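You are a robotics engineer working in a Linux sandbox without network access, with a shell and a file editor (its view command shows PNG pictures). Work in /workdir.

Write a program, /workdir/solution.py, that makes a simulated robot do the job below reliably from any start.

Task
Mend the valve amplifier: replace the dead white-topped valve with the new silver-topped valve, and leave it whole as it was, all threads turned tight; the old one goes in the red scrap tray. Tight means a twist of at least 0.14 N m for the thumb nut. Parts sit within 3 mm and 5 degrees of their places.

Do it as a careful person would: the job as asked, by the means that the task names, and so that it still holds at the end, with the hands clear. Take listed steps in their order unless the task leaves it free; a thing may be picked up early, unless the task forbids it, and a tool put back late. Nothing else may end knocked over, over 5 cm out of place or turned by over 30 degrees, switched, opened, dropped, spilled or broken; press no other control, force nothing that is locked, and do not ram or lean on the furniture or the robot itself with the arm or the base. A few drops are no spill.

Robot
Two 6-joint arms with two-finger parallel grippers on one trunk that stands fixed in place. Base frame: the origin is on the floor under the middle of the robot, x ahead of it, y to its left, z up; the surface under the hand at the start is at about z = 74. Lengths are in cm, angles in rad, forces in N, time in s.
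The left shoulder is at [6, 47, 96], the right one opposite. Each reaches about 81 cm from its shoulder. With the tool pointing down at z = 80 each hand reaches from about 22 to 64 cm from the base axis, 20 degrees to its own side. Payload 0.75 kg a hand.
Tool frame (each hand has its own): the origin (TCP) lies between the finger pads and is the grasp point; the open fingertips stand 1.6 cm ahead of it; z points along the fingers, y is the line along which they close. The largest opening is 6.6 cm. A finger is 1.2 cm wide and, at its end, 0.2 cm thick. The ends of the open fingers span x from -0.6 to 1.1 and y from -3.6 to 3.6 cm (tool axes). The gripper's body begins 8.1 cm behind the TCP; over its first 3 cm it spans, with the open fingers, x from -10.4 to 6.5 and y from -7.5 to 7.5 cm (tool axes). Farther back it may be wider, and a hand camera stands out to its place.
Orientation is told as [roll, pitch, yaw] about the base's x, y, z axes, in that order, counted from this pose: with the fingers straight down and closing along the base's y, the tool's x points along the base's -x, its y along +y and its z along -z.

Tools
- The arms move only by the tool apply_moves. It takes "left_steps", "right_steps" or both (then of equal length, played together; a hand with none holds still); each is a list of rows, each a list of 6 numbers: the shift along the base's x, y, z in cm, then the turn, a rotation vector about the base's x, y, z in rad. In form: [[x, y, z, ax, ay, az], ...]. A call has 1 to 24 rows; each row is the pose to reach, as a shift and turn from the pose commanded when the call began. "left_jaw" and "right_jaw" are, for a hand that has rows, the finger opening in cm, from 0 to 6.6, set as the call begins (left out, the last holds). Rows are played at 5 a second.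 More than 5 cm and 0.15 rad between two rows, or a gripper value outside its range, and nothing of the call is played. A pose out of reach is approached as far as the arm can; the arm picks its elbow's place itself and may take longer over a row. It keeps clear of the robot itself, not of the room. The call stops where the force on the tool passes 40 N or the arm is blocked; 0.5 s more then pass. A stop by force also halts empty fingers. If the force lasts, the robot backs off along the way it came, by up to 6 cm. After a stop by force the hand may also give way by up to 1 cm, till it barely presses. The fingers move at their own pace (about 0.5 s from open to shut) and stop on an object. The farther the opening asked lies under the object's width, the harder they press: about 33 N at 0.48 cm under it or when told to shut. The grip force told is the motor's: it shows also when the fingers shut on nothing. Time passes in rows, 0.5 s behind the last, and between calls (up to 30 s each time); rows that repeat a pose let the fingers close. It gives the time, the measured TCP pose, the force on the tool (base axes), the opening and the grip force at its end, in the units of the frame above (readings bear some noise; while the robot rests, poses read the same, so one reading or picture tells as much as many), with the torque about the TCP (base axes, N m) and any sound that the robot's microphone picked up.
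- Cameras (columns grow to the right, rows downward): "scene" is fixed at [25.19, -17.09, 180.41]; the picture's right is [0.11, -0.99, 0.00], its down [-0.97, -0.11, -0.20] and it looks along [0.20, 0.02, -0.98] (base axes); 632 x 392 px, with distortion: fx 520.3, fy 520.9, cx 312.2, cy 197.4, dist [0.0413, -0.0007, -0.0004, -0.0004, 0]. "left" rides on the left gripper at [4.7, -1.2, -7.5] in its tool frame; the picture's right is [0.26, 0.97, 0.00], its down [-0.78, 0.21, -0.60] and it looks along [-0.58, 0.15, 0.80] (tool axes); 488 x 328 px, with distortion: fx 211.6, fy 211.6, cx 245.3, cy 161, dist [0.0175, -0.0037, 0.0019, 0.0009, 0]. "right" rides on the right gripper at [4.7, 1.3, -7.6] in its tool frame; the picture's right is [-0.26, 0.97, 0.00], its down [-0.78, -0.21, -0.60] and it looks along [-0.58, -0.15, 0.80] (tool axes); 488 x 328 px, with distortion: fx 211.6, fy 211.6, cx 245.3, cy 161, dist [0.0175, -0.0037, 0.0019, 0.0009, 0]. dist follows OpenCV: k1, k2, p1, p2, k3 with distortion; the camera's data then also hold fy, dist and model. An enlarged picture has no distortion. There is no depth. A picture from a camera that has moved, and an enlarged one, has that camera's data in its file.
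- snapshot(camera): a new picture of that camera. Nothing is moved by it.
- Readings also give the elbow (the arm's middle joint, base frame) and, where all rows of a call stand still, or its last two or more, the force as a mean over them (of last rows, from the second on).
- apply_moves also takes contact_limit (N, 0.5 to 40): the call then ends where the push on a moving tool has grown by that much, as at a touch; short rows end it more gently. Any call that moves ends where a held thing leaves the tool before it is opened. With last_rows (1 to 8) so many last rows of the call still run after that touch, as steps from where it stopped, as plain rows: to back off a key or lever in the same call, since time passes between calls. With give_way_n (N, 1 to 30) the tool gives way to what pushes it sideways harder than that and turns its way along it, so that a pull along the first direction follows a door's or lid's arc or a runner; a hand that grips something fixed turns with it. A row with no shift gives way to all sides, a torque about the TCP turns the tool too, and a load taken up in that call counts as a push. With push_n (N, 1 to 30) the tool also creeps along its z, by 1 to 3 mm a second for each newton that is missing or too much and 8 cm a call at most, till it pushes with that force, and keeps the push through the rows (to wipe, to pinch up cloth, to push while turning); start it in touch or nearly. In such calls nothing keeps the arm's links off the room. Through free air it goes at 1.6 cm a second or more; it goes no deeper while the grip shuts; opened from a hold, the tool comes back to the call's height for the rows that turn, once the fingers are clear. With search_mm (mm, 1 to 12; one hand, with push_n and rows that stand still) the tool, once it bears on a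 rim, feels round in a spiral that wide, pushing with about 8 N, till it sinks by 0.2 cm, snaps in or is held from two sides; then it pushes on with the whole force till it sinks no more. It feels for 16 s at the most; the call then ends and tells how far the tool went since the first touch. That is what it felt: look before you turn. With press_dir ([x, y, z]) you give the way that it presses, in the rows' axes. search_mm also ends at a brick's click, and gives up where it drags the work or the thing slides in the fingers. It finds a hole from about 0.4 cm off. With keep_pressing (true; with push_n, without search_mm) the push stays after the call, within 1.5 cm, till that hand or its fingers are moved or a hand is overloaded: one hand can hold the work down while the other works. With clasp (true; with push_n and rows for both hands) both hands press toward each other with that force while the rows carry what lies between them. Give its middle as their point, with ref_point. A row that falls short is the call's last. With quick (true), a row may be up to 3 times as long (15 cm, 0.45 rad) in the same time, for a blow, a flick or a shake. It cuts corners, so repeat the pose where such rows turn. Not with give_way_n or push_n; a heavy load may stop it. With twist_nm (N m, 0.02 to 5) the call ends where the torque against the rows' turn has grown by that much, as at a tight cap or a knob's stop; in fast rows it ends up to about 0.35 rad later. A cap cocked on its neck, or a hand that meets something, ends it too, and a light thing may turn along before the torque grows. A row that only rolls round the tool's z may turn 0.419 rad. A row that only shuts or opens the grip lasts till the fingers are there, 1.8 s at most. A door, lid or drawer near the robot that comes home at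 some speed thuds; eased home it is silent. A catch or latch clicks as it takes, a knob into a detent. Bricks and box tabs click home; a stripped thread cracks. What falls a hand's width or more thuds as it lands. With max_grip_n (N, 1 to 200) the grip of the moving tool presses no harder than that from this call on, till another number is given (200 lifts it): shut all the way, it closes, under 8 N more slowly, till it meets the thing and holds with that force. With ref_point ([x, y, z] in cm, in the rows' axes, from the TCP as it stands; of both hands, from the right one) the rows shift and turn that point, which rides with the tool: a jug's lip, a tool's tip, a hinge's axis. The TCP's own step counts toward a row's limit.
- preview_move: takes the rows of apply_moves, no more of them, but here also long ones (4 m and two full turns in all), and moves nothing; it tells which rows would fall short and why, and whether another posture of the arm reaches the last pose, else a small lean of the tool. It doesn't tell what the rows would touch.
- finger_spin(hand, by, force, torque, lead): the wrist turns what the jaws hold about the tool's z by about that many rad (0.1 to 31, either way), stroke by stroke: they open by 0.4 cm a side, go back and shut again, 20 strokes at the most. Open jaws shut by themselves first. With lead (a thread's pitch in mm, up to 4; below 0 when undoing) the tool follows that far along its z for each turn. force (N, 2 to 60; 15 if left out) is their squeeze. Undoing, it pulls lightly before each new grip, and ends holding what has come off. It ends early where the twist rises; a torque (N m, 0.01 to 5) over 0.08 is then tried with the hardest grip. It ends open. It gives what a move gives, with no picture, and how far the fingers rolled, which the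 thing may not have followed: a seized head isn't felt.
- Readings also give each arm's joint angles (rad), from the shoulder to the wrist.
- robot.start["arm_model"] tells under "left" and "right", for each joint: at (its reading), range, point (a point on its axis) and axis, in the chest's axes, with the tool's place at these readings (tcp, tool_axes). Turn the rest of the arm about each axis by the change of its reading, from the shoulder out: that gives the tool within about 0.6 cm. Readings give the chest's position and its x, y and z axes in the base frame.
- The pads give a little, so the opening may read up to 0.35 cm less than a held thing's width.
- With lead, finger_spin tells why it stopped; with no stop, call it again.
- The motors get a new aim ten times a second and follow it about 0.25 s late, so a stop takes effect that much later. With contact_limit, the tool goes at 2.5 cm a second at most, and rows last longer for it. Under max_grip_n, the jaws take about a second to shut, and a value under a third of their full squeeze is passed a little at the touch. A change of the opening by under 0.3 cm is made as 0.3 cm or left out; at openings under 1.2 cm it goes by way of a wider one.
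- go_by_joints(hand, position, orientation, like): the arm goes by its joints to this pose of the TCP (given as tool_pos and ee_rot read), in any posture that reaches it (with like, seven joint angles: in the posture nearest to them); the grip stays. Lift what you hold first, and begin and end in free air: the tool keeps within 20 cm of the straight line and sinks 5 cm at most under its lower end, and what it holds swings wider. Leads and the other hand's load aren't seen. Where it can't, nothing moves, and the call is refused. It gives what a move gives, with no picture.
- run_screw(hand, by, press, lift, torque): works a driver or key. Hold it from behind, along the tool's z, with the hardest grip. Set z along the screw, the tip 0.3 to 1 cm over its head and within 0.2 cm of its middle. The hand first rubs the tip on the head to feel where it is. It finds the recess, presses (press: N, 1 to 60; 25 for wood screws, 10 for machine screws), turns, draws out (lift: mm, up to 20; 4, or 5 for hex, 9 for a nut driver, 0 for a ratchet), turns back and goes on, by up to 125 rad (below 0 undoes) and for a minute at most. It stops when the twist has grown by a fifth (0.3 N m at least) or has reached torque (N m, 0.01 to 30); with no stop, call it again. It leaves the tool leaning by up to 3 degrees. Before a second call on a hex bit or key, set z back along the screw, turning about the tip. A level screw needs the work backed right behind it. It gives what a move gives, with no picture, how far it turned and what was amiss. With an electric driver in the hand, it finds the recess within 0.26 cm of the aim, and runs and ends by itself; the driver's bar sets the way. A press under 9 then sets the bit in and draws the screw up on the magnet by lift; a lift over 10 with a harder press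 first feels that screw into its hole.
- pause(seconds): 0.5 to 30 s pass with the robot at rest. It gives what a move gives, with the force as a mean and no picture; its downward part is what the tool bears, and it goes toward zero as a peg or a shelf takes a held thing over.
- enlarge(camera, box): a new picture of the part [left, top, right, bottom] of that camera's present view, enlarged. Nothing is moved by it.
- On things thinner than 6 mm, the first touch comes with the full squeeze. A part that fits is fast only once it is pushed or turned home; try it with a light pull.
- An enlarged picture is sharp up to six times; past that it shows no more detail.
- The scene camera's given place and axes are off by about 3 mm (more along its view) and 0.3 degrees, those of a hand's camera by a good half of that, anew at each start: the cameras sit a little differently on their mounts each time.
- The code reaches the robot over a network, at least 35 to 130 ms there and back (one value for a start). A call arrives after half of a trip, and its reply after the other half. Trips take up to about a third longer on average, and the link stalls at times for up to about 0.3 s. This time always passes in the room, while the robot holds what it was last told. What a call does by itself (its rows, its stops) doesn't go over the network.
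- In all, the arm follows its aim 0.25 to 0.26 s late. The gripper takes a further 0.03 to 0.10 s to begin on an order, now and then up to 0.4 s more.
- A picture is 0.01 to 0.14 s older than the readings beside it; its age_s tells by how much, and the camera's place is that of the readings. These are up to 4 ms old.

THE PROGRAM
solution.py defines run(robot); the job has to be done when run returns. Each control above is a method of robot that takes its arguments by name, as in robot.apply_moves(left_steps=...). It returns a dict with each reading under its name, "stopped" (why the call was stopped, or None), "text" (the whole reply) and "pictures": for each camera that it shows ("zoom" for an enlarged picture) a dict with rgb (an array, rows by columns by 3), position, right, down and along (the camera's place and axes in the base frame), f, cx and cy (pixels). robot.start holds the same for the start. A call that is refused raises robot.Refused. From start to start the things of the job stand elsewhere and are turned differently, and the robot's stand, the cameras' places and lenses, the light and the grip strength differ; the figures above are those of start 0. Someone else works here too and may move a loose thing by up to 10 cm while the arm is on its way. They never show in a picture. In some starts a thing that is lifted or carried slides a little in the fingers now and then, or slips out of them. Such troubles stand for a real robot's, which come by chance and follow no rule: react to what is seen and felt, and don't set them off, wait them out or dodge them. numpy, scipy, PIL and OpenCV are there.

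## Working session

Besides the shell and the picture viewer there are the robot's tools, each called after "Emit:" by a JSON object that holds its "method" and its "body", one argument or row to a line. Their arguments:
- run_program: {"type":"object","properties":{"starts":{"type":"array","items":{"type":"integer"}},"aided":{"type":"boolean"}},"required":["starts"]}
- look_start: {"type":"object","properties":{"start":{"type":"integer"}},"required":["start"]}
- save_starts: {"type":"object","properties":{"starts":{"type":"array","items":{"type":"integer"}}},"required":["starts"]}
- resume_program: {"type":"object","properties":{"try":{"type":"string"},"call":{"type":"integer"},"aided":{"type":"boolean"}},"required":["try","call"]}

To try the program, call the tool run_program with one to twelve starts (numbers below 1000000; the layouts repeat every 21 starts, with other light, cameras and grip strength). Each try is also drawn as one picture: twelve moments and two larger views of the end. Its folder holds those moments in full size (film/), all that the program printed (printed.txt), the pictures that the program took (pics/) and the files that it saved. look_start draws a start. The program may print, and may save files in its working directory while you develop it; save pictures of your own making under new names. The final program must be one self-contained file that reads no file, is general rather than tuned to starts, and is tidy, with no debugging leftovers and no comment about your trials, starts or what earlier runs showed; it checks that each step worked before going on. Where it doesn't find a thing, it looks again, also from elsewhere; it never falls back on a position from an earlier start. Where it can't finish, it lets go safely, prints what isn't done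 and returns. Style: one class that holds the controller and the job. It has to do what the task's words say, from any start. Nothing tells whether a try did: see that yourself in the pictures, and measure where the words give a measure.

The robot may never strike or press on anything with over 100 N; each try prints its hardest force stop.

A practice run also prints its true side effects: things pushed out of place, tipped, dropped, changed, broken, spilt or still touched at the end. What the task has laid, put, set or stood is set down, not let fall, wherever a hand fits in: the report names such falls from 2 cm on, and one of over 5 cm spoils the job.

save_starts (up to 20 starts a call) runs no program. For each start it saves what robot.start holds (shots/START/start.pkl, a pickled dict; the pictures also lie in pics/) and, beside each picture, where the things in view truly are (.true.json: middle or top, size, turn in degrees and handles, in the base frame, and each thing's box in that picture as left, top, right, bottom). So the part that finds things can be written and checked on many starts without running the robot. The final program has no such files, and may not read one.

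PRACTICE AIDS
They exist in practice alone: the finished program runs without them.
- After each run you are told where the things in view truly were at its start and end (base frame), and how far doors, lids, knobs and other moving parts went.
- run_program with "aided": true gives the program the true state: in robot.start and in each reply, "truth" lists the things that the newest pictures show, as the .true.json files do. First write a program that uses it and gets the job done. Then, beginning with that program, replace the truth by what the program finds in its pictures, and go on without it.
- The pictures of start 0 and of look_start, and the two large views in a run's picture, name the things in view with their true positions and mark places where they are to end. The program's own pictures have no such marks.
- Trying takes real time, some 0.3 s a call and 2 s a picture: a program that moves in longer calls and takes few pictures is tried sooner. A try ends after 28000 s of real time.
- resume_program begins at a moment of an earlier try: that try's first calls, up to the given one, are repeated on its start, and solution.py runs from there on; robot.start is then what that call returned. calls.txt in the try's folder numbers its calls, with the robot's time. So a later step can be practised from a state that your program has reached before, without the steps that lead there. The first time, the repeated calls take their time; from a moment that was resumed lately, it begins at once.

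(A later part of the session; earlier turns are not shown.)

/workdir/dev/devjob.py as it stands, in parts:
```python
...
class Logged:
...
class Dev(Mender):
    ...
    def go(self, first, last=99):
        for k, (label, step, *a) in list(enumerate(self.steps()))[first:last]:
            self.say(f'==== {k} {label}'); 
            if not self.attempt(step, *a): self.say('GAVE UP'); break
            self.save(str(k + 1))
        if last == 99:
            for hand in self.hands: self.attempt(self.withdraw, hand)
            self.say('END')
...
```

Emit:
{"method": "run_program", "body": {
  "starts": [222,223,224,225,226,227,228,229,230,231,232,233]
}}

```text
start 222: the program ran to its end; ended at 1188 s after 877 calls; force stops 0; side effects: none; picture: runs/098_start222/film.png
truly, at the start (base frame, cm): valve cage middle [45.7, -5.0, 82.6], turned -90.0 degrees; silver-topped valve middle [45.7, -2.6, 81.1], turned -90.0 degrees; silver-topped valve middle [32.3, 1.4, 75.5], turned -62.0 degrees; thumb nut middle [45.7, 2.8, 88.2], turned -90.0 degrees; thumb nut middle [45.7, -12.8, 88.2], turned -90.0 degrees; dead white-topped valve middle [45.7, -7.4, 81.1], turned -90.0 degrees; amp scrap top [46.0, 18.2, 74.4], turned -90.0 degrees; amplifier chassis middle [48.0, -5.0, 81.3], turned -90.0 degrees; red scrap tray middle [46.0, 18.2, 75.4], turned -90.0 degrees; amplifier leaflet middle [72.7, -2.4, 87.3], turned -74.0 degrees
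truly, at the end (base frame, cm): valve cage middle [45.8, -5.0, 82.6], turned -90.0 degrees; silver-topped valve middle [45.7, -7.4, 81.1], turned 43.0 degrees; thumb nut middle [45.7, 2.8, 88.2], turned 17.0 degrees; thumb nut middle [45.7, -12.8, 88.2], turned -51.0 degrees; dead white-topped valve middle [43.9, 18.1, 75.9], turned -178.0 degrees; amp scrap top [46.0, 18.2, 74.4], turned -90.0 degrees; red scrap tray middle [46.0, 18.2, 75.4], turned -90.0 degrees; cream coil middle [47.5, 64.0, 74.6], turned -86.0 degrees
Trouble: the right valve is not where it was.
The amplifier is mended.

start 223: the program ran to its end; ended at 963 s after 723 calls; force stops 0; side effects: none; picture: runs/098_start223/film.png
truly, at the start (base frame, cm): valve cage middle [45.7, -15.0, 82.6], turned -90.0 degrees; silver-topped valve middle [45.7, -12.6, 81.1], turned -90.0 degrees; silver-topped valve middle [53.3, -35.6, 75.5], turned -55.0 degrees; thumb nut middle [45.7, -7.2, 88.2], turned -90.0 degrees; thumb nut middle [45.7, -22.8, 88.2], turned -90.0 degrees; dead white-topped valve middle [45.7, -17.4, 81.1], turned -90.0 degrees; amp scrap top [46.0, 8.2, 74.4], turned -90.0 degrees; amplifier chassis middle [47.9, -15.0, 81.3], turned -90.0 degrees; red scrap tray middle [46.0, 8.2, 75.4], turned -90.0 degrees
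truly, at the end (base frame, cm): valve cage middle [45.7, -14.9, 82.6], turned -90.0 degrees; thumb nut middle [45.7, -7.2, 88.2], turned -3.0 degrees; thumb nut middle [45.7, -22.8, 88.2], turned -45.0 degrees; dead white-topped valve middle [45.7, 8.0, 75.9], turned -177.0 degrees; amp scrap top [46.0, 8.2, 74.4], turned -90.0 degrees; pickup cover middle [51.5, 41.5, 74.9], turned -90.0 degrees; cream coil middle [47.5, 54.0, 74.6], turned -86.0 degrees; black coil middle [54.0, 54.0, 74.6], turned -93.0 degrees; amplifier chassis middle [47.9, -15.0, 81.3], turned -90.0 degrees
The amplifier is mended.

start 224: the program ran to its end; ended at 1141 s after 802 calls; force stops 0; side effects: none; picture: runs/098_start224/film.png
truly, at the start (base frame, cm): valve cage middle [45.7, -5.0, 82.6], turned -90.0 degrees; silver-topped valve middle [57.2, -26.0, 75.5], turned -81.0 degrees; thumb nut middle [45.7, 2.8, 88.2], turned -90.0 degrees; thumb nut middle [45.7, -12.8, 88.2], turned -90.0 degrees; amp scrap top [46.0, 18.2, 74.4], turned -90.0 degrees; red scrap tray middle [46.0, 18.2, 75.4], turned -90.0 degrees; amplifier chassis middle [48.0, -5.0, 81.3], turned -90.0 degrees
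truly, at the end (base frame, cm): valve retainer middle [45.7, -5.0, 85.1], turned -90.0 degrees; valve cage middle [21.5, -6.0, 78.9], turned -88.0 degrees; silver-topped valve middle [45.7, -2.6, 81.1], turned -90.0 degrees; silver-topped valve middle [45.7, -7.4, 81.1], turned -2.0 degrees; push-on cap middle [45.7, 0.6, 86.1], turned -91.0 degrees; push-on cap middle [45.7, -10.6, 86.1], turned -92.0 degrees; thumb nut middle [34.5, 10.6, 74.7], turned -67.0 degrees; thumb nut middle [34.3, -26.1, 74.7], turned 176.0 degrees; dead white-topped valve middle [45.5, 18.1, 75.9], turned -177.0 degrees; amp scrap top [46.0, 18.2, 74.4], turned -90.0 degrees; pickup cover middle [51.5, 51.5, 74.9], turned -90.0 degrees; red scrap tray middle [46.0, 18.2, 75.4], turned -90.0 degrees; cream coil middle [47.5, 64.0, 74.6], turned -86.0 degrees
Trouble: the cage is not where it was.
Trouble: the cage was not found.
Trouble: the cage was not found.
Trouble: the cage is not where it was.
Trouble: the right hand does not get to its place.
Trouble: the right hand does not get to its place.
Trouble: the right hand does not get to its place.
Trouble: the right hand does not get to its place.
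Trouble: the right hand does not get to its place.
Trouble: the right hand does not get to its place.
Not done: put the cage back, tighten the right nut, tighten the left nut, put the dead valve in the tray.

start 225: the program ran to its end; ended at 1148 s after 839 calls; force stops 0; side effects: none; picture: runs/098_start225/film.png
truly, at the start (base frame, cm): valve cage middle [50.7, -15.0, 82.6], turned -90.0 degrees; silver-topped valve middle [56.6, -41.4, 75.5], turned -109.0 degrees; thumb nut middle [50.7, -7.2, 88.2], turned -90.0 degrees; thumb nut middle [50.7, -22.8, 88.2], turned -90.0 degrees; dead white-topped valve middle [50.7, -17.4, 81.1], turned -90.0 degrees; amp scrap top [51.0, 8.2, 74.4], turned -90.0 degrees; red scrap tray middle [51.0, 8.2, 75.4], turned -90.0 degrees; amplifier chassis middle [52.9, -15.0, 81.3], turned -90.0 degrees
truly, at the end (base frame, cm): valve cage middle [50.3, -15.1, 82.6], turned -89.0 degrees; silver-topped valve middle [50.4, -17.5, 81.1], turned -1.0 degrees; thumb nut middle [50.3, -7.3, 88.2], turned 74.0 degrees; thumb nut middle [50.5, -22.9, 88.2], turned -6.0 degrees; dead white-topped valve middle [50.5, 9.2, 75.9], turned -177.0 degrees; amp scrap top [51.0, 8.2, 74.4], turned -90.0 degrees; cream coil middle [52.5, 54.0, 74.6], turned -86.0 degrees; pickup cover middle [56.5, 41.5, 74.9], turned -90.0 degrees
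The amplifier is mended.

start 226: the program ran to its end; ended at 1080 s after 798 calls; force stops 0; side effects: none; picture: runs/098_start226/film.png
truly, at the start (base frame, cm): valve cage middle [45.7, -5.0, 82.6], turned -90.0 degrees; silver-topped valve middle [45.7, -2.6, 81.1], turned -90.0 degrees; silver-topped valve middle [37.1, -33.7, 75.5], turned -41.0 degrees; thumb nut middle [45.7, 2.8, 88.2], turned -90.0 degrees; thumb nut middle [45.7, -12.8, 88.2], turned -90.0 degrees; dead white-topped valve middle [45.7, -7.4, 81.1], turned -90.0 degrees; amp scrap top [46.0, 18.2, 74.4], turned -90.0 degrees; red scrap tray middle [46.0, 18.2, 75.4], turned -90.0 degrees; amplifier chassis middle [47.9, -5.0, 81.3], turned -90.0 degrees
truly, at the end (base frame, cm): valve cage middle [45.6, -5.0, 82.6], turned -90.0 degrees; silver-topped valve middle [45.7, -2.6, 81.1], turned -90.0 degrees; thumb nut middle [45.7, 2.8, 88.2], turned 112.0 degrees; thumb nut middle [45.7, -12.8, 88.2], turned -47.0 degrees; dead white-topped valve middle [45.6, 18.4, 75.9], turned -180.0 degrees; amp scrap top [46.0, 18.2, 74.4], turned -90.0 degrees; pickup cover middle [51.5, 51.5, 74.9], turned -90.0 degrees; red scrap tray middle [46.0, 18.2, 75.4], turned -90.0 degrees; cream coil middle [47.5, 64.0, 74.6], turned -86.0 degrees
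The amplifier is mended.

start 227: the program ran to its end; ended at 1057 s after 781 calls; force stops 0; side effects: none; picture: runs/098_start227/film.png
truly, at the start (base frame, cm): valve cage middle [45.7, -15.0, 82.6], turned -90.0 degrees; silver-topped valve middle [45.7, -12.6, 81.1], turned -90.0 degrees; silver-topped valve middle [54.9, -38.3, 75.5], turned 155.0 degrees; thumb nut middle [45.7, -7.2, 88.2], turned -90.0 degrees; thumb nut middle [45.7, -22.8, 88.2], turned -90.0 degrees; dead white-topped valve middle [45.7, -17.4, 81.1], turned -90.0 degrees; amp scrap top [46.0, 8.2, 74.4], turned -90.0 degrees; red scrap tray middle [46.0, 8.2, 75.4], turned -90.0 degrees; amplifier chassis middle [48.0, -15.0, 81.3], turned -90.0 degrees
truly, at the end (base frame, cm): valve cage middle [45.6, -15.0, 82.6], turned -90.0 degrees; silver-topped valve middle [45.7, -12.6, 81.1], turned -90.0 degrees; thumb nut middle [45.7, -7.2, 88.2], turned -5.0 degrees; thumb nut middle [45.7, -22.8, 88.2], turned -5.0 degrees; dead white-topped valve middle [46.0, 8.1, 75.9], turned -179.0 degrees; amp scrap top [46.0, 8.2, 74.4], turned -90.0 degrees; pickup cover middle [51.5, 41.5, 74.9], turned -90.0 degrees; cream coil middle [47.5, 54.0, 74.6], turned -86.0 degrees; black coil middle [54.0, 54.0, 74.6], turned -93.0 degrees; amplifier chassis middle [47.9, -15.0, 81.3], turned -90.0 degrees
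The amplifier is mended.

start 228: the program ran to its end; ended at 1138 s after 881 calls; force stops 0; side effects: none; picture: runs/098_start228/film.png
truly, at the start (base frame, cm): valve cage middle [45.7, -15.0, 82.6], turned -90.0 degrees; silver-topped valve middle [30.9, -18.3, 75.5], turned 175.0 degrees; thumb nut middle [45.7, -7.2, 88.2], turned -90.0 degrees; thumb nut middle [45.7, -22.8, 88.2], turned -90.0 degrees; dead white-topped valve middle [45.7, -17.4, 81.1], turned -90.0 degrees; amp scrap top [46.0, 8.2, 74.4], turned -90.0 degrees; amplifier chassis middle [48.0, -15.0, 81.3], turned -90.0 degrees; red scrap tray middle [46.0, 8.2, 75.4], turned -90.0 degrees
truly, at the end (base frame, cm): valve cage middle [45.5, -15.1, 82.6], turned -89.0 degrees; silver-topped valve middle [45.6, -17.4, 81.1], turned -43.0 degrees; thumb nut middle [45.5, -7.2, 88.2], turned -4.0 degrees; thumb nut middle [45.6, -22.8, 88.2], turned -7.0 degrees; dead white-topped valve middle [45.9, 8.0, 75.9], turned -180.0 degrees; amp scrap top [46.0, 8.2, 74.4], turned -90.0 degrees; pickup cover middle [51.5, 41.5, 74.9], turned -90.0 degrees; cream coil middle [47.5, 54.0, 74.6], turned -86.0 degrees; black coil middle [54.0, 54.0, 74.6], turned -93.0 degrees; amplifier chassis middle [47.8, -15.0, 81.3], turned -90.0 degrees
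Trouble: the left cap is not where it was.
The amplifier is mended.

start 229: the program ran to its end; ended at 1183 s after 850 calls; force stops 0; side effects: none; picture: runs/098_start229/film.png
truly, at the start (base frame, cm): valve cage middle [50.7, -15.0, 82.6], turned -90.0 degrees; silver-topped valve middle [50.7, -12.6, 81.1], turned -90.0 degrees; silver-topped valve middle [35.5, -33.9, 75.5], turned 104.0 degrees; thumb nut middle [50.7, -7.2, 88.2], turned -90.0 degrees; thumb nut middle [50.7, -22.8, 88.2], turned -90.0 degrees; dead white-topped valve middle [50.7, -17.4, 81.1], turned -90.0 degrees; amp scrap top [51.0, 8.2, 74.4], turned -90.0 degrees; red scrap tray middle [51.0, 8.2, 75.4], turned -90.0 degrees; amplifier chassis middle [52.9, -15.0, 81.3], turned -90.0 degrees
truly, at the end (base frame, cm): valve cage middle [50.3, -15.1, 82.6], turned -90.0 degrees; silver-topped valve middle [50.4, -12.7, 81.1], turned -89.0 degrees; silver-topped valve middle [50.4, -17.5, 81.1], turned 1.0 degrees; thumb nut middle [50.3, -7.3, 88.2], turned 71.0 degrees; thumb nut middle [50.5, -22.9, 88.2], turned -4.0 degrees; dead white-topped valve middle [50.8, 7.4, 75.9], turned -178.0 degrees; amp scrap top [51.0, 8.2, 74.4], turned -90.0 degrees; pickup cover middle [56.5, 41.5, 74.9], turned -90.0 degrees; cream coil middle [52.5, 54.0, 74.6], turned -86.0 degrees
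The amplifier is mended.

start 230: the program ran to its end; ended at 1269 s after 998 calls; force stops 0; side effects: none; picture: runs/098_start230/film.png
truly, at the start (base frame, cm): valve cage middle [45.7, -5.0, 82.6], turned -90.0 degrees; silver-topped valve middle [45.7, -2.6, 81.1], turned -90.0 degrees; silver-topped valve middle [35.2, 2.1, 75.5], turned -29.0 degrees; thumb nut middle [45.7, 2.8, 88.2], turned -90.0 degrees; thumb nut middle [45.7, -12.8, 88.2], turned -90.0 degrees; dead white-topped valve middle [45.7, -7.4, 81.1], turned -90.0 degrees; amp scrap top [46.0, 18.2, 74.4], turned -90.0 degrees; amplifier chassis middle [47.9, -5.0, 81.3], turned -90.0 degrees; red scrap tray middle [46.0, 18.2, 75.4], turned -90.0 degrees; amplifier leaflet middle [70.5, -11.7, 87.3], turned -95.0 degrees
truly, at the end (base frame, cm): valve cage middle [45.5, -5.1, 82.6], turned -90.0 degrees; silver-topped valve middle [45.6, -7.5, 81.1], turned -46.0 degrees; thumb nut middle [45.6, 2.7, 88.2], turned 34.0 degrees; thumb nut middle [45.6, -12.9, 88.2], turned 2.0 degrees; dead white-topped valve middle [45.5, 18.1, 75.9], turned -179.0 degrees; amp scrap top [46.0, 18.2, 74.4], turned -90.0 degrees; pickup cover middle [51.5, 51.5, 74.9], turned -90.0 degrees; red scrap tray middle [46.0, 18.2, 75.4], turned -90.0 degrees; cream coil middle [47.5, 64.0, 74.6], turned -86.0 degrees
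The amplifier is mended.

start 231: the program ran to its end; ended at 1087 s after 798 calls; force stops 0; side effects: none; picture: runs/098_start231/film.png
truly, at the start (base frame, cm): valve cage middle [45.7, -15.0, 82.6], turned -90.0 degrees; silver-topped valve middle [45.7, -12.6, 81.1], turned -90.0 degrees; silver-topped valve middle [46.0, -29.9, 75.5], turned 88.0 degrees; thumb nut middle [45.7, -7.2, 88.2], turned -90.0 degrees; thumb nut middle [45.7, -22.8, 88.2], turned -90.0 degrees; dead white-topped valve middle [45.7, -17.4, 81.1], turned -90.0 degrees; amp scrap top [46.0, 8.2, 74.4], turned -90.0 degrees; red scrap tray middle [46.0, 8.2, 75.4], turned -90.0 degrees; amplifier chassis middle [47.9, -15.0, 81.3], turned -90.0 degrees
truly, at the end (base frame, cm): valve cage middle [45.7, -15.1, 82.6], turned -90.0 degrees; silver-topped valve middle [45.7, -17.4, 81.1], turned -89.0 degrees; thumb nut middle [45.7, -7.2, 88.2], turned -4.0 degrees; thumb nut middle [45.7, -22.8, 88.2], turned -49.0 degrees; dead white-topped valve middle [45.4, 8.2, 75.9], turned -178.0 degrees; amp scrap top [46.0, 8.2, 74.4], turned -90.0 degrees; pickup cover middle [51.5, 41.5, 74.9], turned -90.0 degrees; cream coil middle [47.5, 54.0, 74.6], turned -86.0 degrees; black coil middle [54.0, 54.0, 74.6], turned -93.0 degrees; amplifier chassis middle [47.9, -15.0, 81.3], turned -90.0 degrees
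Trouble: the left cap is not where it was.
The amplifier is mended.

start 232: the program ran to its end; ended at 1119 s after 822 calls; force stops 0; side effects: none; picture: runs/098_start232/film.png
truly, at the start (base frame, cm): valve cage middle [45.7, -10.0, 82.6], turned -90.0 degrees; silver-topped valve middle [45.7, -7.6, 81.1], turned -90.0 degrees; silver-topped valve middle [33.6, -22.6, 75.5], turned -119.0 degrees; thumb nut middle [45.7, -2.2, 88.2], turned -90.0 degrees; thumb nut middle [45.7, -17.8, 88.2], turned -90.0 degrees; dead white-topped valve middle [45.7, -12.4, 81.1], turned -90.0 degrees; amp scrap top [46.0, 13.2, 74.4], turned -90.0 degrees; amplifier chassis middle [47.9, -10.0, 81.3], turned -90.0 degrees; red scrap tray middle [46.0, 13.2, 75.4], turned -90.0 degrees
truly, at the end (base frame, cm): valve cage middle [45.6, -10.0, 82.6], turned -90.0 degrees; silver-topped valve middle [45.7, -7.6, 81.1], turned -90.0 degrees; silver-topped valve middle [45.7, -12.4, 81.1], turned -1.0 degrees; thumb nut middle [45.7, -2.2, 88.2], turned -63.0 degrees; thumb nut middle [45.7, -17.8, 88.2], turned -47.0 degrees; dead white-topped valve middle [45.4, 13.9, 75.9], turned -179.0 degrees; amp scrap top [46.0, 13.2, 74.4], turned -90.0 degrees; pickup cover middle [51.5, 46.5, 74.9], turned -90.0 degrees; red scrap tray middle [46.0, 13.2, 75.4], turned -90.0 degrees
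Trouble: the right arm was stopped (stopped in row 5 (right hand): the held thing left the tool; the commanded pose is now the measured one).
The amplifier is mended.

start 233: the program ran to its end; ended at 1180 s after 904 calls; force stops 0; side effects: none; picture: runs/098_start233/film.png
truly, at the start (base frame, cm): valve cage middle [45.7, -5.0, 82.6], turned -90.0 degrees; silver-topped valve middle [45.7, -2.6, 81.1], turned -90.0 degrees; silver-topped valve middle [35.0, -31.5, 75.5], turned 102.0 degrees; thumb nut middle [45.7, 2.8, 88.2], turned -90.0 degrees; thumb nut middle [45.7, -12.8, 88.2], turned -90.0 degrees; dead white-topped valve middle [45.7, -7.4, 81.1], turned -90.0 degrees; amp scrap top [46.0, 18.2, 74.4], turned -90.0 degrees; amplifier chassis middle [47.9, -5.0, 81.3], turned -90.0 degrees; red scrap tray middle [46.0, 18.2, 75.4], turned -90.0 degrees
truly, at the end (base frame, cm): valve cage middle [45.6, -5.1, 82.6], turned -90.0 degrees; silver-topped valve middle [45.7, -7.4, 81.1], turned 2.0 degrees; thumb nut middle [45.7, 2.8, 88.2], turned 140.0 degrees; dead white-topped valve middle [45.6, 18.3, 75.9], turned -178.0 degrees; amp scrap top [46.0, 18.2, 74.4], turned -90.0 degrees; pickup cover middle [51.5, 51.5, 74.9], turned -90.0 degrees; red scrap tray middle [46.0, 18.2, 75.4], turned -90.0 degrees; cream coil middle [47.5, 64.0, 74.6], turned -86.0 degrees
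The amplifier is mended.
```

View /workdir/runs/098_start224/film.png

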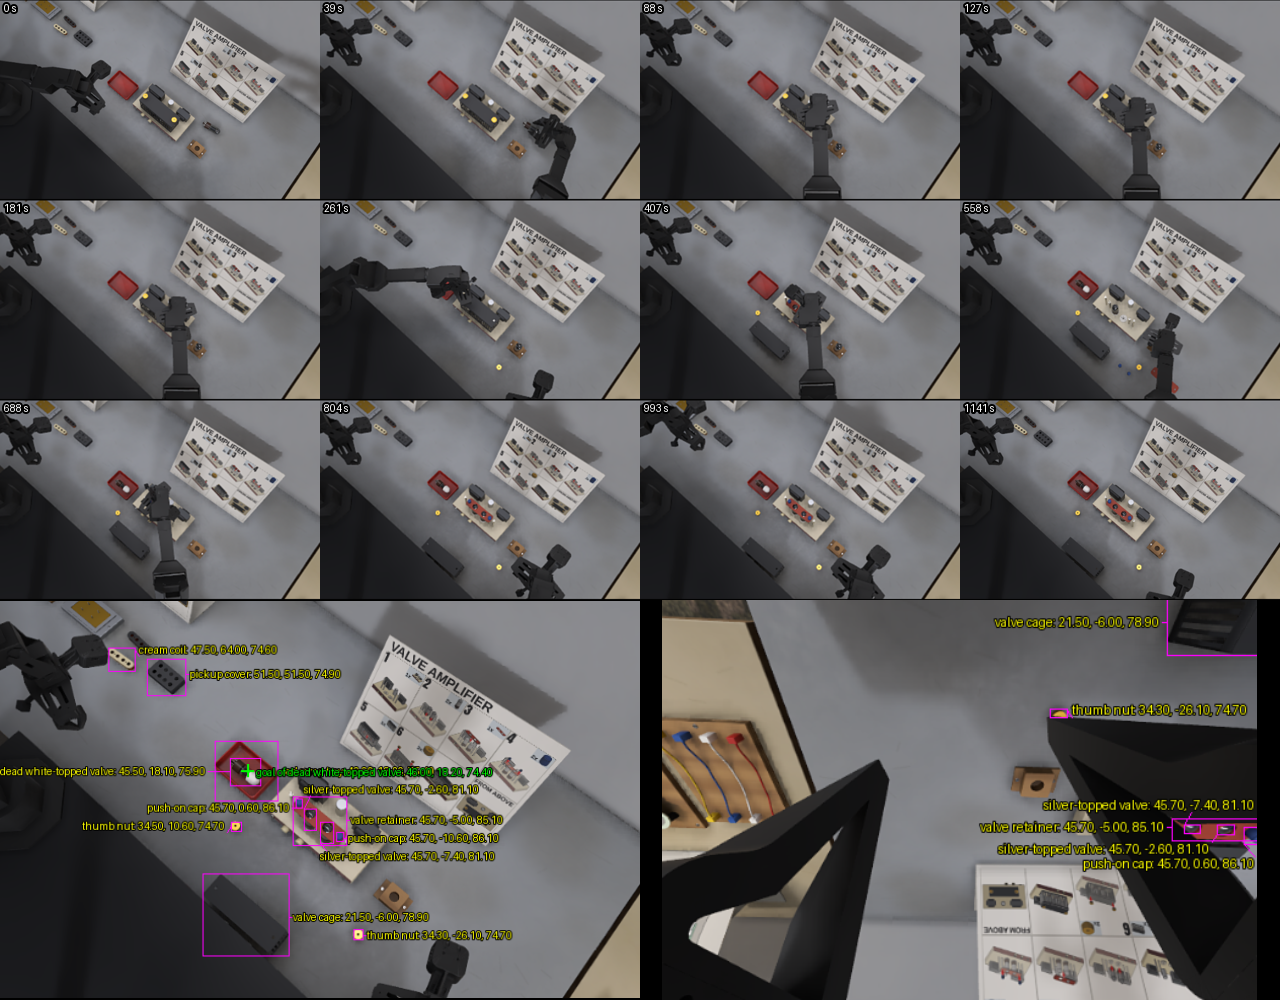

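```bash
cd /workdir; ls runs/098_start224 runs/098_start224/pics | head -30; ls runs/098_start224/pics | wc -l; ls runs/098_start224/pics | tail -50 | tr '\n' ' '; sed -n 660,802p runs/098_start224/calls.txt | tr '\n' ';'; cat dev/build.sh; ls dev
```

```text
runs/098_start224:
calls.txt
film
film.png
pics
printed.txt
solution.py

runs/098_start224/pics:
000_left.json
000_left.png
000_right.json
000_right.png
000_scene.json
000_scene.png
003_zoom.json
003_zoom.png
007_zoom.json
007_zoom.png
009_zoom.json
009_zoom.png
010_zoom.json
010_zoom.png
011_zoom.json
011_zoom.png
013_zoom.json
013_zoom.png
014_zoom.json
014_zoom.png
015_zoom.json
482
737_zoom.json 737_zoom.png 739_zoom.json 739_zoom.png 740_zoom.json 740_zoom.png 741_zoom.json 741_zoom.png 742_zoom.json 742_zoom.png 743_zoom.json 743_zoom.png 745_zoom.json 745_zoom.png 746_zoom.json 746_zoom.png 747_zoom.json 747_zoom.png 748_zoom.json 748_zoom.png 750_zoom.json 750_zoom.png 751_zoom.json 751_zoom.png 752_zoom.json 752_zoom.png 754_zoom.json 754_zoom.png 755_zoom.json 755_zoom.png 773_zoom.json 773_zoom.png 774_zoom.json 774_zoom.png 791_zoom.json 791_zoom.png 792_zoom.json 792_zoom.png 809_zoom.json 809_zoom.png 810_zoom.json 810_zoom.png 827_zoom.json 827_zoom.png 828_zoom.json 828_zoom.png 844_zoom.json 844_zoom.png 845_zoom.json 845_zoom.png 660 962.4 s enlarge;661 964.2 s enlarge;662 967.5 s apply_moves;663 967.6 s enlarge;664 968.2 s enlarge;665 970.1 s enlarge;666 972.9 s enlarge;667 975.0 s enlarge;668 978.8 s apply_moves;669 978.9 s enlarge;670 979.5 s enlarge;671 981.7 s enlarge;672 983.3 s enlarge;673 986.5 s apply_moves;674 986.5 s enlarge;675 987.1 s enlarge;676 989.5 s enlarge;677 991.1 s enlarge;678 993.1 s enlarge;679 995.1 s enlarge;680 995.7 s enlarge;681 999.5 s apply_moves;682 999.6 s enlarge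;683 999.7 s enlarge;684 1000.8 s enlarge;685 1001.4 s enlarge;686 1003.7 s enlarge;687 1007.7 s apply_moves;688 1007.8 s enlarge;689 1008.4 s enlarge;690 1010.6 s enlarge;691 1012.3 s enlarge;692 1018.7 s apply_moves;693 1018.8 s enlarge;694 1019.4 s enlarge;695 1021.4 s enlarge;696 1026.7 s apply_moves;697 1026.8 s enlarge;698 1026.8 s enlarge;699 1029.0 s apply_moves;700 1030.5 s apply_moves;701 1031.3 s apply_moves;702 1032.1 s apply_moves;703 1032.9 s apply_moves;704 1033.9 s apply_moves;705 1034.6 s apply_moves;706 1035.4 s apply_moves;707 1036.2 s apply_moves;708 1037.0 s apply_moves;709 1037.9 s apply_moves;710 1038.6 s apply_moves;711 1039.4 s go_by_joints;712 1040.6 s apply_moves;713 1046.3 s apply_moves;714 1048.1 s apply_moves;715 1048.1 s enlarge;716 1048.2 s enlarge;717 1049.6 s apply_moves;718 1051.0 s apply_moves;719 1052.0 s apply_moves;720 1052.8 s apply_moves;721 1053.5 s apply_moves;722 1054.3 s apply_moves;723 1055.1 s apply_moves;724 1055.9 s apply_moves;725 1056.7 s apply_moves;726 1057.5 s apply_moves;727 1058.2 s apply_moves;728 1059.0 s apply_moves;729 1059.8 s go_by_joints;730 1061.0 s apply_moves;731 1066.9 s apply_moves;732 1068.5 s apply_moves;733 1068.6 s enlarge;734 1068.6 s enlarge;735 1070.8 s apply_moves;736 1072.4 s apply_moves;737 1073.2 s apply_moves;738 1074.0 s apply_moves;739 1074.7 s apply_moves;740 1075.5 s apply_moves;741 1076.3 s apply_moves;742 1077.1 s apply_moves;743 1077.8 s apply_moves;744 1078.6 s apply_moves;745 1079.4 s apply_moves;746 1080.2 s apply_moves;747 1081.0 s go_by_joints;748 1082.1 s apply_moves;749 1088.1 s apply_moves;750 1089.7 s apply_moves;751 1089.7 s enlarge;752 1089.8 s enlarge;753 1091.2 s apply_moves;754 1092.8 s apply_moves;755 1093.6 s apply_moves;756 1094.4 s apply_moves;757 1095.1 s apply_moves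;758 1095.9 s apply_moves;759 1096.7 s apply_moves;760 1097.7 s apply_moves;761 1098.4 s apply_moves;762 1099.6 s apply_moves;763 1100.4 s apply_moves;764 1101.2 s apply_moves;765 1102.0 s go_by_joints;766 1103.1 s apply_moves;767 1105.3 s apply_moves;768 1105.4 s enlarge;769 1105.5 s enlarge;770 1107.5 s apply_moves;771 1109.0 s apply_moves;772 1109.8 s apply_moves;773 1110.6 s apply_moves;774 1111.3 s apply_moves;775 1112.1 s apply_moves;776 1112.9 s apply_moves;777 1113.7 s apply_moves;778 1114.5 s apply_moves;779 1115.2 s apply_moves;780 1116.0 s apply_moves;781 1116.8 s apply_moves;782 1117.6 s go_by_joints;783 1118.8 s apply_moves;784 1120.5 s apply_moves;785 1120.5 s enlarge;786 1120.6 s enlarge;787 1122.5 s apply_moves;788 1123.8 s apply_moves;789 1124.6 s apply_moves;790 1125.4 s apply_moves;791 1126.2 s apply_moves;792 1127.0 s apply_moves;793 1127.8 s apply_moves;794 1128.7 s apply_moves;795 1129.5 s apply_moves;796 1130.5 s apply_moves;797 1131.2 s apply_moves;798 1132.0 s apply_moves;799 1132.8 s go_by_joints;800 1134.0 s apply_moves;801 1139.1 s apply_moves;802 1140.5 s apply_moves;#!/bin/bash
# build.sh [experiment file]: dev solution = sources + harness + experiment
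cd /workdir; cat src/[a-h]_*.py > dev/job.py; cat dev/job.py dev/harness.py > dev/devjob.py
if [ -n "$1" ]; then cat dev/devjob.py $1 > solution.py; python3 -m py_compile solution.py; fi
P.json
__pycache__
around.sh
brief.sh
build.sh
bundle.py
calls.py
ctl.py
devjob.py
ed.py
harness.py
job.py
kin.py
log.py
mock.py
model.py
plays.py
plot.py
sum.sh
tools.py
twists.py
vis.py
```

```bash
cd /workdir; cat dev/harness.py; cat /tmp/drop.py; cat /tmp/k.sh /tmp/l.sh; cat dev/log.py | head -60
```

```text
# ================================================================ development harness
import pickle, time, sys, os
np.set_printoptions(precision=2, suppress=True, linewidth=200)
SORTS = {k.name: k for k in (NUT, CAP, CAGE, RETAINER, VALVE, BLOCK, TRAY, AMPLIFIER)}
class Logged:
    def __init__(s, robot):
        s.r = robot; s.start = robot.start; s.Refused = robot.Refused; s.f = open('log.pkl', 'wb'); s.n = 0; s.truth = None
        s.put('start', {}, robot.start)
    def put(s, name, k, r):
        r = dict(r); r.pop('pictures', None)
        pickle.dump((s.n, name, k, r), s.f); s.f.flush(); s.n += 1
    def note(s, **k):
        pickle.dump((s.n - 1, 'note', k, {}), s.f); s.f.flush()
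    def __getattr__(s, name):
        def f(**k):
            r = getattr(s.r, name)(**k); s.put(name, k, r)
            if name == 'enlarge': s.truth = r.get('truth')
            if r.get('heard'): log('     heard:', r['heard'], 'call', s.n - 1)
            if r.get('stopped') or 'out of reach' in r['text']:
                log('     STOPPED:', r['stopped'], [l for l in r['text'].split('\n') if not l.startswith(('left_', 'right_', 'chest'))])
            return r
        return f
def draw(view, items, colours=((0, 255, 0), (255, 0, 255), (0, 255, 255))):
    im = np.ascontiguousarray(view.rgb[:, :, ::-1]).copy()
    for (body, T, screens), c in zip(items, colours):
        for u in outline(body, T, view, screens).pixels: cv2.circle(im, (int(u[0] * 8), int(u[1] * 8)), 4, c, -1, cv2.LINE_AA, 3)
    return im
_make_view = make_view
def make_view(picture, T, cast):
    v = _make_view(picture, T, cast); v.rgb = picture['rgb']; return v
_print = print; LOG = []; STRICT = False
def log(*a):
    with open('log.txt', 'a') as f: _print(*a, file=f)
_recognise = recognise
def recognise(sort, view, screens, *a, **k):
    t = time.time(); f = _recognise(sort, view, screens, *a, **k)
    if hasattr(view, 'nv') and not hasattr(view, 'T0'):
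        log(f'  v{view.nv} recognise {sort.name} {f.score:.2f}', *((f.T[:3, 3], f.T[:3, 2], f'n{f.support:.0f}') if f.score else ()), f'{time.time()-t:.1f}s')
        if f.score: cv2.imwrite(f's{view.nv:03d}.jpg', draw(view, [(sort.shape, f.T, screens)]))
    return f
_tint = tint
def tint(view, points, colour):
    t = _tint(view, points, colour)
    if len(points) <= 121: log(f'  v{view.nv} tint {t.sum()/121:.2f} of {len(points)}')
    return t
class Dev(Mender):
    nv = 0; base = 0
    def say(self, *a): log(f'[{self.now["time"]:.0f}s c{self.robot.n - 1 + self.base}]', *a)
    def look(self, hand, focus=None, radius=None):
        v = super().look(hand, focus, radius); v.nv = self.nv; self.nv += 1; self.last = v
        cv2.imwrite(f'v{v.nv:03d}.png', v.rgb[:, :, ::-1])
        self.robot.note(nv=v.nv, view=hand.name, T=v.T, tool=self.where(hand), w=self.width(hand), f=v.f, c=v.c, cast=v.cast, bench=self.bench(), mount=hand.mount,
                        held=hand.held and hand.held.name, grip=hand.grip, things={n: (t.sort.name, t.T, t.fitted) for n, t in self.things.items()})
        return v
    def calibrate(self, hand):
        m = hand.mount; f = super().calibrate(hand); log('  mount', hand.name, f'{f.score:.2f}', hand.mount[:3, 3] - m[:3, 3]); return f
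    def locate(self, hand, views, *a, **k):
        before = self.where(hand); t = time.time(); f = super().locate(hand, views, *a, **k); d = gap(inv(f.T) @ before, before)
        log(f'  v{views[0].nv} locate {hand.name[0]} {f.score:.2f} n{f.support:.0f} far {f.surprise*2:.1f}', d[:3], np.degrees(d[3:]).round(1), '' if f.good else 'BAD')
        for v in views:
            self.robot.note(nv=v.nv, Tfit=v.T, score=f.score, good=f.good)
            cv2.imwrite(f'd{v.nv:03d}.jpg', draw(v, [(self.scene(), pose() if f.good else f.T, self.screens(hand))]))
        return f
    def spot(self, hand, thing, view, *a, **k):
        T = thing.T; f = super().spot(hand, thing, view, *a, **k); d = gap(f.T, T)
        log(f'  v{view.nv} spot {thing.name} {f.score:.2f} n{f.support:.0f}', f.T[:3, 3], 'by', d[:3], np.degrees(d[3:]).round(1), '' if f.good else 'BAD')
        cv2.imwrite(f'p{view.nv:03d}.jpg', draw(view, [(thing.sort.shape, f.T, self.screens(hand))]))
        return f
    def inspect(self, hand, views, *a, **k):
        f = super().inspect(hand, views, *a, **k); d = offset(inv(self.where(hand)) @ f.T @ inv(hand.taken), pose(), PAD)
        log(f'  v{views[-1].nv} inspect {hand.held.name} {f.score:.2f} n{f.support:.0f}', d[:3], np.degrees(d[3:]).round(1), '' if f.good else 'BAD')
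        cv2.imwrite(f'i{views[-1].nv:03d}.jpg', draw(views[-1], [(hand.held.sort.shape, f.T, self.screens(hand, False)), (self.scene(), pose(), self.screens(hand))]))
        return f
    def force(self, hand): return np.array(self.now[hand.name + '_contact_force'])
    def plan(self, thing, *a, **k):
        t = time.time(); p = super().plan(thing, *a, **k)
        self.say('plan', thing.name, f'{p.cost:.2f} {time.time()-t:.1f}s', *((p.hand.name, self.solve(p.hand, thing.T @ p.grip) if thing.T is not None else '', '->', p.goal[:3, 3], self.solve(p.hand, p.goal @ p.grip)) if p.cost < np.inf else ()))
        return p
    def trim(self, hand, goal, point=PAD, *a, **k):
        e = lambda: moved(self.where(hand), point) - moved(goal, point); a0 = e(); n = self.robot.n; super().trim(hand, goal, point, *a, **k)
        log('  trim', a0, '->', e(), np.degrees(gap(self.where(hand), goal)[3:]).round(1), self.robot.n - n, 'calls')
    def settle(self, hand, goal, point, *a, **k):
        super().settle(hand, goal, point, *a, **k); log('  settled', moved(self.where(hand), point) - moved(goal, point), self.force(hand))
    def grasp(self, hand, thing, *a, **k):
        try: return super().grasp(hand, thing, *a, **k)
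        finally: self.say('grasp', thing.name, self.width(hand), self.force(hand))
    def height_over(self, hand, seat):
        m = hand.held.sort.mouth; j = moved(self.where(hand) @ hand.grip, m) - moved(seat, m); h = super().height_over(hand, seat)
        self.say(f'height {hand.held.name} seen {h:.2f} joints', j, 'force', self.force(hand)); return h
    def release(self, hand, T):
        self.say('release', hand.held.name, 'off', gap(self.where(hand) @ hand.grip, T)[:3], 'force', self.force(hand)); return super().release(hand, T)
    def recover(self):
        import traceback; self.say('RECOVER', traceback.format_exc().strip().split('\n')[-1]); super().recover()
    def attempt(self, step, *a):
        if STRICT: step(*a); return True
        return super().attempt(step, *a)
    def go(self, first, last=99):
        for k, (label, step, *a) in list(enumerate(self.steps()))[first:last]:
            self.say(f'==== {k} {label}'); 
            if not self.attempt(step, *a): self.say('GAVE UP'); break
            self.save(str(k + 1))
        if last == 99:
            for hand in self.hands: self.attempt(self.withdraw, hand)
            self.say('END')
    def tighten(self, hand, nut, *a):
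        n = self.robot.n; self.twists = []; r = super().tighten(hand, nut, *a); self.say('tighten', r, np.array(self.twists), self.width(hand), self.now[hand.name + '_gripper_force']); return r
    def roll(self, hand, *a, **k):
        super().roll(hand, *a, **k); self.twists.append(self.twist(hand))
    twists = []
    def play(self, hand, commands, jaw=None):
        q0, c0 = self.joints(hand), hand.command
        try: super().play(hand, commands, jaw)
        finally: self.robot.note(play=hand.name, q0=q0, c0=c0, q=self.joints(hand), c=hand.command, way=hand.way.copy(), rows=len(commands), jaw=jaw, held=hand.held and hand.held.name, by=[sys._getframe(i).f_code.co_name for i in (1, 2, 3)], t=self.now['time'])
    def seek_seated(self, hand, thing):
        r = super().seek_seated(hand, thing)
        if r: self.say('SEATED', thing.name, thing.T[:3, 3])
        return r
    def stroke(self, hand, angle):
        z = self.where(hand)[2, 3]; r = super().stroke(hand, angle)
        self.say('stroke', f'{self.joints(hand)[5]:.2f}', self.width(hand), self.now[hand.name + '_torque'][2], self.force(hand), f'tips {z - 1.68 - NUT_Z:.2f} -> {self.where(hand)[2, 3] - 1.68 - NUT_Z:.2f}')
        return r
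    def save(self, name):
        st = {k: v for k, v in self.__dict__.items() if k not in ('robot', 'last')}; st['now'] = {k: v for k, v in self.now.items() if k != 'pictures'}
        st['base'] = self.robot.n - 1 + self.base; pickle.dump(st, open(f'state_{name}.pkl', 'wb')); self.say('CHECKPOINT', name)
    @classmethod
    def resume(cls, robot, path):
        s = cls.__new__(cls); s.__dict__.update(pickle.load(open(path, 'rb'))); s.robot = robot
        for t in s.things.values(): t.sort = SORTS[t.sort.name]; t.__dict__.setdefault('unrest', .04)
        for h in s.hands: h.__dict__.setdefault('balked', [])
        return s
    def true(self, *words):
        for t in self.robot.truth or []:
            if any(w in t['name'] for w in words): log('     truth', t['name'], np.array(t['centre']) - self.bench()[:3, 3], t.get('yaw'), t.get('tilt'))

class Dropper(Dev):
    drop = None
    def follow(self, hand, path, jaw=None):
        if self.drop is not None and hand.held and hand.held.name == 'cage' and sys._getframe(1).f_code.co_name == 'travel':
            xs = np.array([(self.where(hand, q) @ hand.grip)[0, 3] for q in path])
            k = int(np.argmax((xs - self.drop) * (xs[-1] - xs[0]) > 0))
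            f = (self.drop - xs[k - 1]) / (xs[k] - xs[k - 1]); q = path[k - 1] + f * (path[k] - path[k - 1])
            Dev.follow(self, hand, list(path[:k]) + [q])
            self.say('DROP at', (self.where(hand) @ hand.grip)[:3, 3]); self.drop = None
            Dev.follow(self, hand, [q + .3 * (path[k] - path[k - 1])] * 3, jaw=6.6)
            self.look(hand); self.tell()
            raise Trouble('dropped')
        Dev.follow(self, hand, path, jaw)
    def seek_perched(self, hand, thing, view):
        r = super().seek_perched(hand, thing, view)
        if r: self.say('SEATED perched', moved(thing.T, CAGE.middle), thing.T[:3, 2]); self.tell()
        return r
    def tell(self):
        self.say('TRUE', [(np.array(t['centre']) - self.bench()[:3, 3], t['yaw'], t.get('tilt'), t.get('foot_top_z')) for t in self.robot.truth or [] if 'cage' in t['name']])
    def set_upright(self, cage):
        self.say('set upright', moved(cage.T, CAGE.middle), cage.T[:3, 2]); self.tell(); t = time.process_time()
        super().set_upright(cage); self.look(self.right); self.tell(); self.say(f'cpu {time.process_time() - t:.0f}')
    def find_top(self, cage):
        super().find_top(cage); self.say('top toward', cage.T[:3, 2]); self.tell()
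_colours = colours
def colours(view, points):
    c = _colours(view, points)
    if sys._getframe(1).f_code.co_name == 'find_top':
        l = c.sum(1); log(f'  v{view.nv} face n{len(l)} mean {l.mean():.0f} mod {np.median(np.abs(l[2:] - l[:-2])) / l.mean():.3f}')
    return c
_blemish = blemish
def blemish(*a):
    b = _blemish(*a); f = sys._getframe(1)
    if f.f_code.co_name == 'seek_perched': log(f'  v{a[3].nv} perched? {f.f_locals["found"].score:.2f} n{f.f_locals["found"].support:.0f} blemish {b:.2f}', moved(a[1], CAGE.middle))
    return b
def trial(robot, state, first, drop):
    m = Dropper.resume(Logged(robot), state); m.drop = drop; m.nv = 500
    m.go(first, first + 1)
    m.look(m.right); m.tell()
def lost(robot, state, first, last):
    m = Dropper.resume(Logged(robot), state); m.nv = 500; m.now = robot.start
    c = m.things['cage']; c.T, c.fitted, c.last = None, False, np.array(last, float)
    for h in m.hands: h.held = None; m.lose_command(h)
    m.anchor(m.right); m.rise(m.right, 7)
    m.go(first, first + 1)
    m.look(m.right); m.tell()
class Watch(Dropper):
    k = 0
    def follow(self, hand, path, jaw=None):
        super().follow(hand, path, jaw)
        f = sys._getframe(1)
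        if f.f_code.co_name == 'set_upright' and hand is self.left:
            self.k += 1
            if self.k % 2 == 0:
                r = self.robot.snapshot(camera='scene'); t = [t for t in r['truth'] if 'cage' in t['name']]
                cv2.imwrite(f'c{self.k:02d}.png', r['pictures']['scene']['rgb'][:, :, ::-1])
                log(f'  step {self.k} {f.f_locals["force"]}', [(np.array(t['centre']) - self.bench()[:3, 3], t['yaw'], t.get('tilt'), t.get('foot_top_z')) for t in t])
def clasp(robot, state, last):
    m = Watch.resume(Logged(robot), state); m.nv = 500; m.now = robot.start
    c = m.things['cage']; c.T, c.fitted, c.last = None, False, np.array(last, float)
    for h in m.hands: h.held = None; m.lose_command(h)
    m.stand_by(m.right)
    m.recall(c); m.set_upright(c)
#!/bin/bash
grep -E "perched|TRUE|DROP|RECOVER|set upright|face|top toward|SEATED|GAVE|CHECKP|STOPPED|grasp|heard" ${1:-$(ls -d /workdir/runs/* | tail -1)}/log.txt | awk '/TRUE/ && p ~ /upright|toward/ && $0 != "" && t++%2 {p=$0; next} {p=$0; print}' | cut -c1-130 | head -${2:-45}
#!/bin/bash
grep -vE "locate|trim|settled|tint|inspect" ${1:-$(ls -d /workdir/runs/* | tail -1)}/log.txt | cut -c1-170
import pickle,time
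class Logged:
    def __init__(s,robot):
        s.r=robot; s.start=robot.start; s.Refused=robot.Refused; s.f=open('log.pkl','wb'); s.n=0
        s.put('start',{},robot.start)
    def put(s,name,k,r):
        r=dict(r); r.pop('text',None) if name in('apply_moves',) and not r.get('stopped') and 0 else None
        if name!='start' and r.get('pictures'):
            r['pictures']={c:{a:b for a,b in p.items() if a!='rgb'} for c,p in r['pictures'].items()}
        pickle.dump((s.n,name,k,r),s.f); s.f.flush(); s.n+=1
    def note(s,**k):
        pickle.dump((s.n-1,'note',k,{}),s.f); s.f.flush()
    def __getattr__(s,name):
        def f(**k):
            t=time.time(); r=getattr(s.r,name)(**k); r['wall']=(t,time.time()); s.put(name,k,r); return r
        return f
def load(d):
    out=[]
    with open(d+'/log.pkl','rb') as f:
        while True:
            try: out.append(pickle.load(f))
            except EOFError: break
    return out
```

```bash
cd /workdir; sed -n 545,660p runs/098_start224/calls.txt | tr '\n' ';'; cat /tmp/sheet.py; ls runs/098_start224/pics | grep png | tail -130 | tr '\n' ' '
```

```text
545 738.4 s enlarge;546 738.5 s enlarge;547 740.9 s apply_moves;548 741.0 s enlarge;549 741.8 s enlarge;550 744.4 s enlarge;551 750.0 s apply_moves;552 750.1 s enlarge;553 750.9 s enlarge;554 753.1 s enlarge;555 755.4 s enlarge;556 762.4 s apply_moves;557 762.4 s enlarge;558 763.2 s enlarge;559 765.7 s enlarge;560 772.2 s apply_moves;561 772.3 s enlarge;562 773.1 s enlarge;563 775.5 s enlarge;564 778.2 s enlarge;565 780.6 s enlarge;566 784.5 s apply_moves;567 784.5 s enlarge;568 785.3 s enlarge;569 787.7 s enlarge;570 790.1 s enlarge;571 792.9 s enlarge;572 796.9 s apply_moves;573 797.0 s enlarge;574 797.7 s enlarge;575 800.1 s enlarge;576 802.9 s apply_moves;577 802.9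 s enlarge;578 803.7 s enlarge;579 805.6 s enlarge;580 807.2 s enlarge;581 809.1 s enlarge;582 813.0 s apply_moves;583 813.1 s enlarge;584 816.7 s apply_moves;585 816.8 s enlarge;586 817.6 s enlarge;587 824.4 s apply_moves;588 824.5 s enlarge;589 825.1 s enlarge;590 827.5 s enlarge;591 833.4 s apply_moves;592 833.5 s enlarge;593 834.2 s enlarge;594 836.5 s enlarge;595 839.1 s enlarge;596 841.0 s enlarge;597 844.4 s apply_moves;598 844.4 s enlarge;599 845.2 s enlarge;600 847.1 s enlarge;601 849.8 s enlarge;602 852.2 s enlarge;603 856.1 s apply_moves;604 856.2 s enlarge;605 856.9 s enlarge;606 859.2 s enlarge;607 861.2 s enlarge;608 864.6 s apply_moves;609 864.7 s enlarge;610 865.3 s enlarge;611 868.1 s enlarge;612 870.3 s enlarge;613 872.1 s enlarge;614 875.7 s apply_moves;615 875.7 s enlarge;616 876.4 s enlarge;617 881.6 s apply_moves;618 881.6 s enlarge;619 882.3 s enlarge;620 884.2 s enlarge;621 890.7 s apply_moves;622 890.8 s enlarge;623 891.4 s enlarge;624 893.6 s enlarge;625 899.9 s apply_moves;626 900.0 s enlarge;627 900.8 s enlarge;628 902.9 s enlarge;629 905.4 s enlarge;630 908.1 s enlarge;631 911.3 s apply_moves;632 911.4 s enlarge;633 912.1 s enlarge;634 914.3 s enlarge;635 916.4 s enlarge;636 918.7 s enlarge;637 922.4 s apply_moves;638 922.5 s enlarge;639 923.1 s enlarge;640 925.4 s enlarge;641 927.9 s apply_moves;642 928.0 s enlarge;643 928.6 s enlarge;644 930.3 s enlarge;645 931.6 s enlarge;646 933.3 s enlarge;647 935.5 s enlarge;648 939.1 s apply_moves;649 939.2 s enlarge;650 939.9 s enlarge;651 942.0 s enlarge;652 948.5 s apply_moves;653 948.6 s enlarge;654 949.2 s enlarge;655 951.5 s enlarge;656 957.3 s apply_moves;657 957.4 s enlarge;658 958.1 s enlarge;659 960.0 s enlarge;660 962.4 s enlarge;import sys,cv2,numpy as np
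d,cols,scale=sys.argv[1],int(sys.argv[2]),float(sys.argv[3])
ims=[]
for f in sys.argv[4:]:
    im=cv2.imread(f'/workdir/runs/{d}/{f}')
    if im is None: continue
    im=cv2.resize(im,(int(488*scale),int(328*scale)),interpolation=cv2.INTER_AREA if scale<1 else cv2.INTER_CUBIC)
    im=(255*(im/255.)**.6).astype(np.uint8)
    cv2.putText(im,f,(4,16),0,.5,(0,255,255),1); ims.append(im)
while len(ims)%cols: ims.append(ims[0]*0)
cv2.imwrite('/tmp/sheet.png',np.vstack([np.hstack(ims[i:i+cols]) for i in range(0,len(ims),cols)]))
600_zoom.png 601_zoom.png 603_zoom.png 604_zoom.png 605_zoom.png 606_zoom.png 608_zoom.png 609_zoom.png 611_zoom.png 613_zoom.png 614_zoom.png 615_zoom.png 616_zoom.png 617_zoom.png 619_zoom.png 620_zoom.png 621_zoom.png 622_zoom.png 623_zoom.png 625_zoom.png 626_zoom.png 627_zoom.png 629_zoom.png 630_zoom.png 632_zoom.png 633_zoom.png 634_zoom.png 636_zoom.png 638_zoom.png 639_zoom.png 641_zoom.png 642_zoom.png 643_zoom.png 645_zoom.png 646_zoom.png 647_zoom.png 648_zoom.png 649_zoom.png 651_zoom.png 652_zoom.png 653_zoom.png 655_zoom.png 656_zoom.png 658_zoom.png 659_zoom.png 660_zoom.png 661_zoom.png 663_zoom.png 664_zoom.png 665_zoom.png 666_zoom.png 667_zoom.png 669_zoom.png 670_zoom.png 672_zoom.png 673_zoom.png 674_zoom.png 676_zoom.png 677_zoom.png 678_zoom.png 681_zoom.png 682_zoom.png 683_zoom.png 684_zoom.png 685_zoom.png 687_zoom.png 688_zoom.png 689_zoom.png 690_zoom.png 691_zoom.png 693_zoom.png 694_zoom.png 695_zoom.png 697_zoom.png 698_zoom.png 699_zoom.png 700_zoom.png 701_zoom.png 702_zoom.png 704_zoom.png 705_zoom.png 706_zoom.png 709_zoom.png 710_zoom.png 711_zoom.png 713_zoom.png 714_zoom.png 715_zoom.png 716_zoom.png 717_zoom.png 719_zoom.png 720_zoom.png 721_zoom.png 722_zoom.png 723_zoom.png 725_zoom.png 726_zoom.png 727_zoom.png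 728_zoom.png 730_zoom.png 731_zoom.png 732_zoom.png 733_zoom.png 734_zoom.png 736_zoom.png 737_zoom.png 739_zoom.png 740_zoom.png 741_zoom.png 742_zoom.png 743_zoom.png 745_zoom.png 746_zoom.png 747_zoom.png 748_zoom.png 750_zoom.png 751_zoom.png 752_zoom.png 754_zoom.png 755_zoom.png 773_zoom.png 774_zoom.png 791_zoom.png 792_zoom.png 809_zoom.png 810_zoom.png 827_zoom.png 828_zoom.png 844_zoom.png 845_zoom.png 
```

```bash
cd /workdir; cat > /tmp/whole.py <<'EOF'
def run(robot):
    Dev(Logged(robot)).go(0)
EOF
bash dev/build.sh /tmp/whole.py; python3 /tmp/sheet.py 098_start224 4 .65 $(ls runs/098_start224/pics | grep png | awk -F_ '$1>=578 && $1<=611 {print "pics/"$0}' | head -24)
```

```text
(no output)
```

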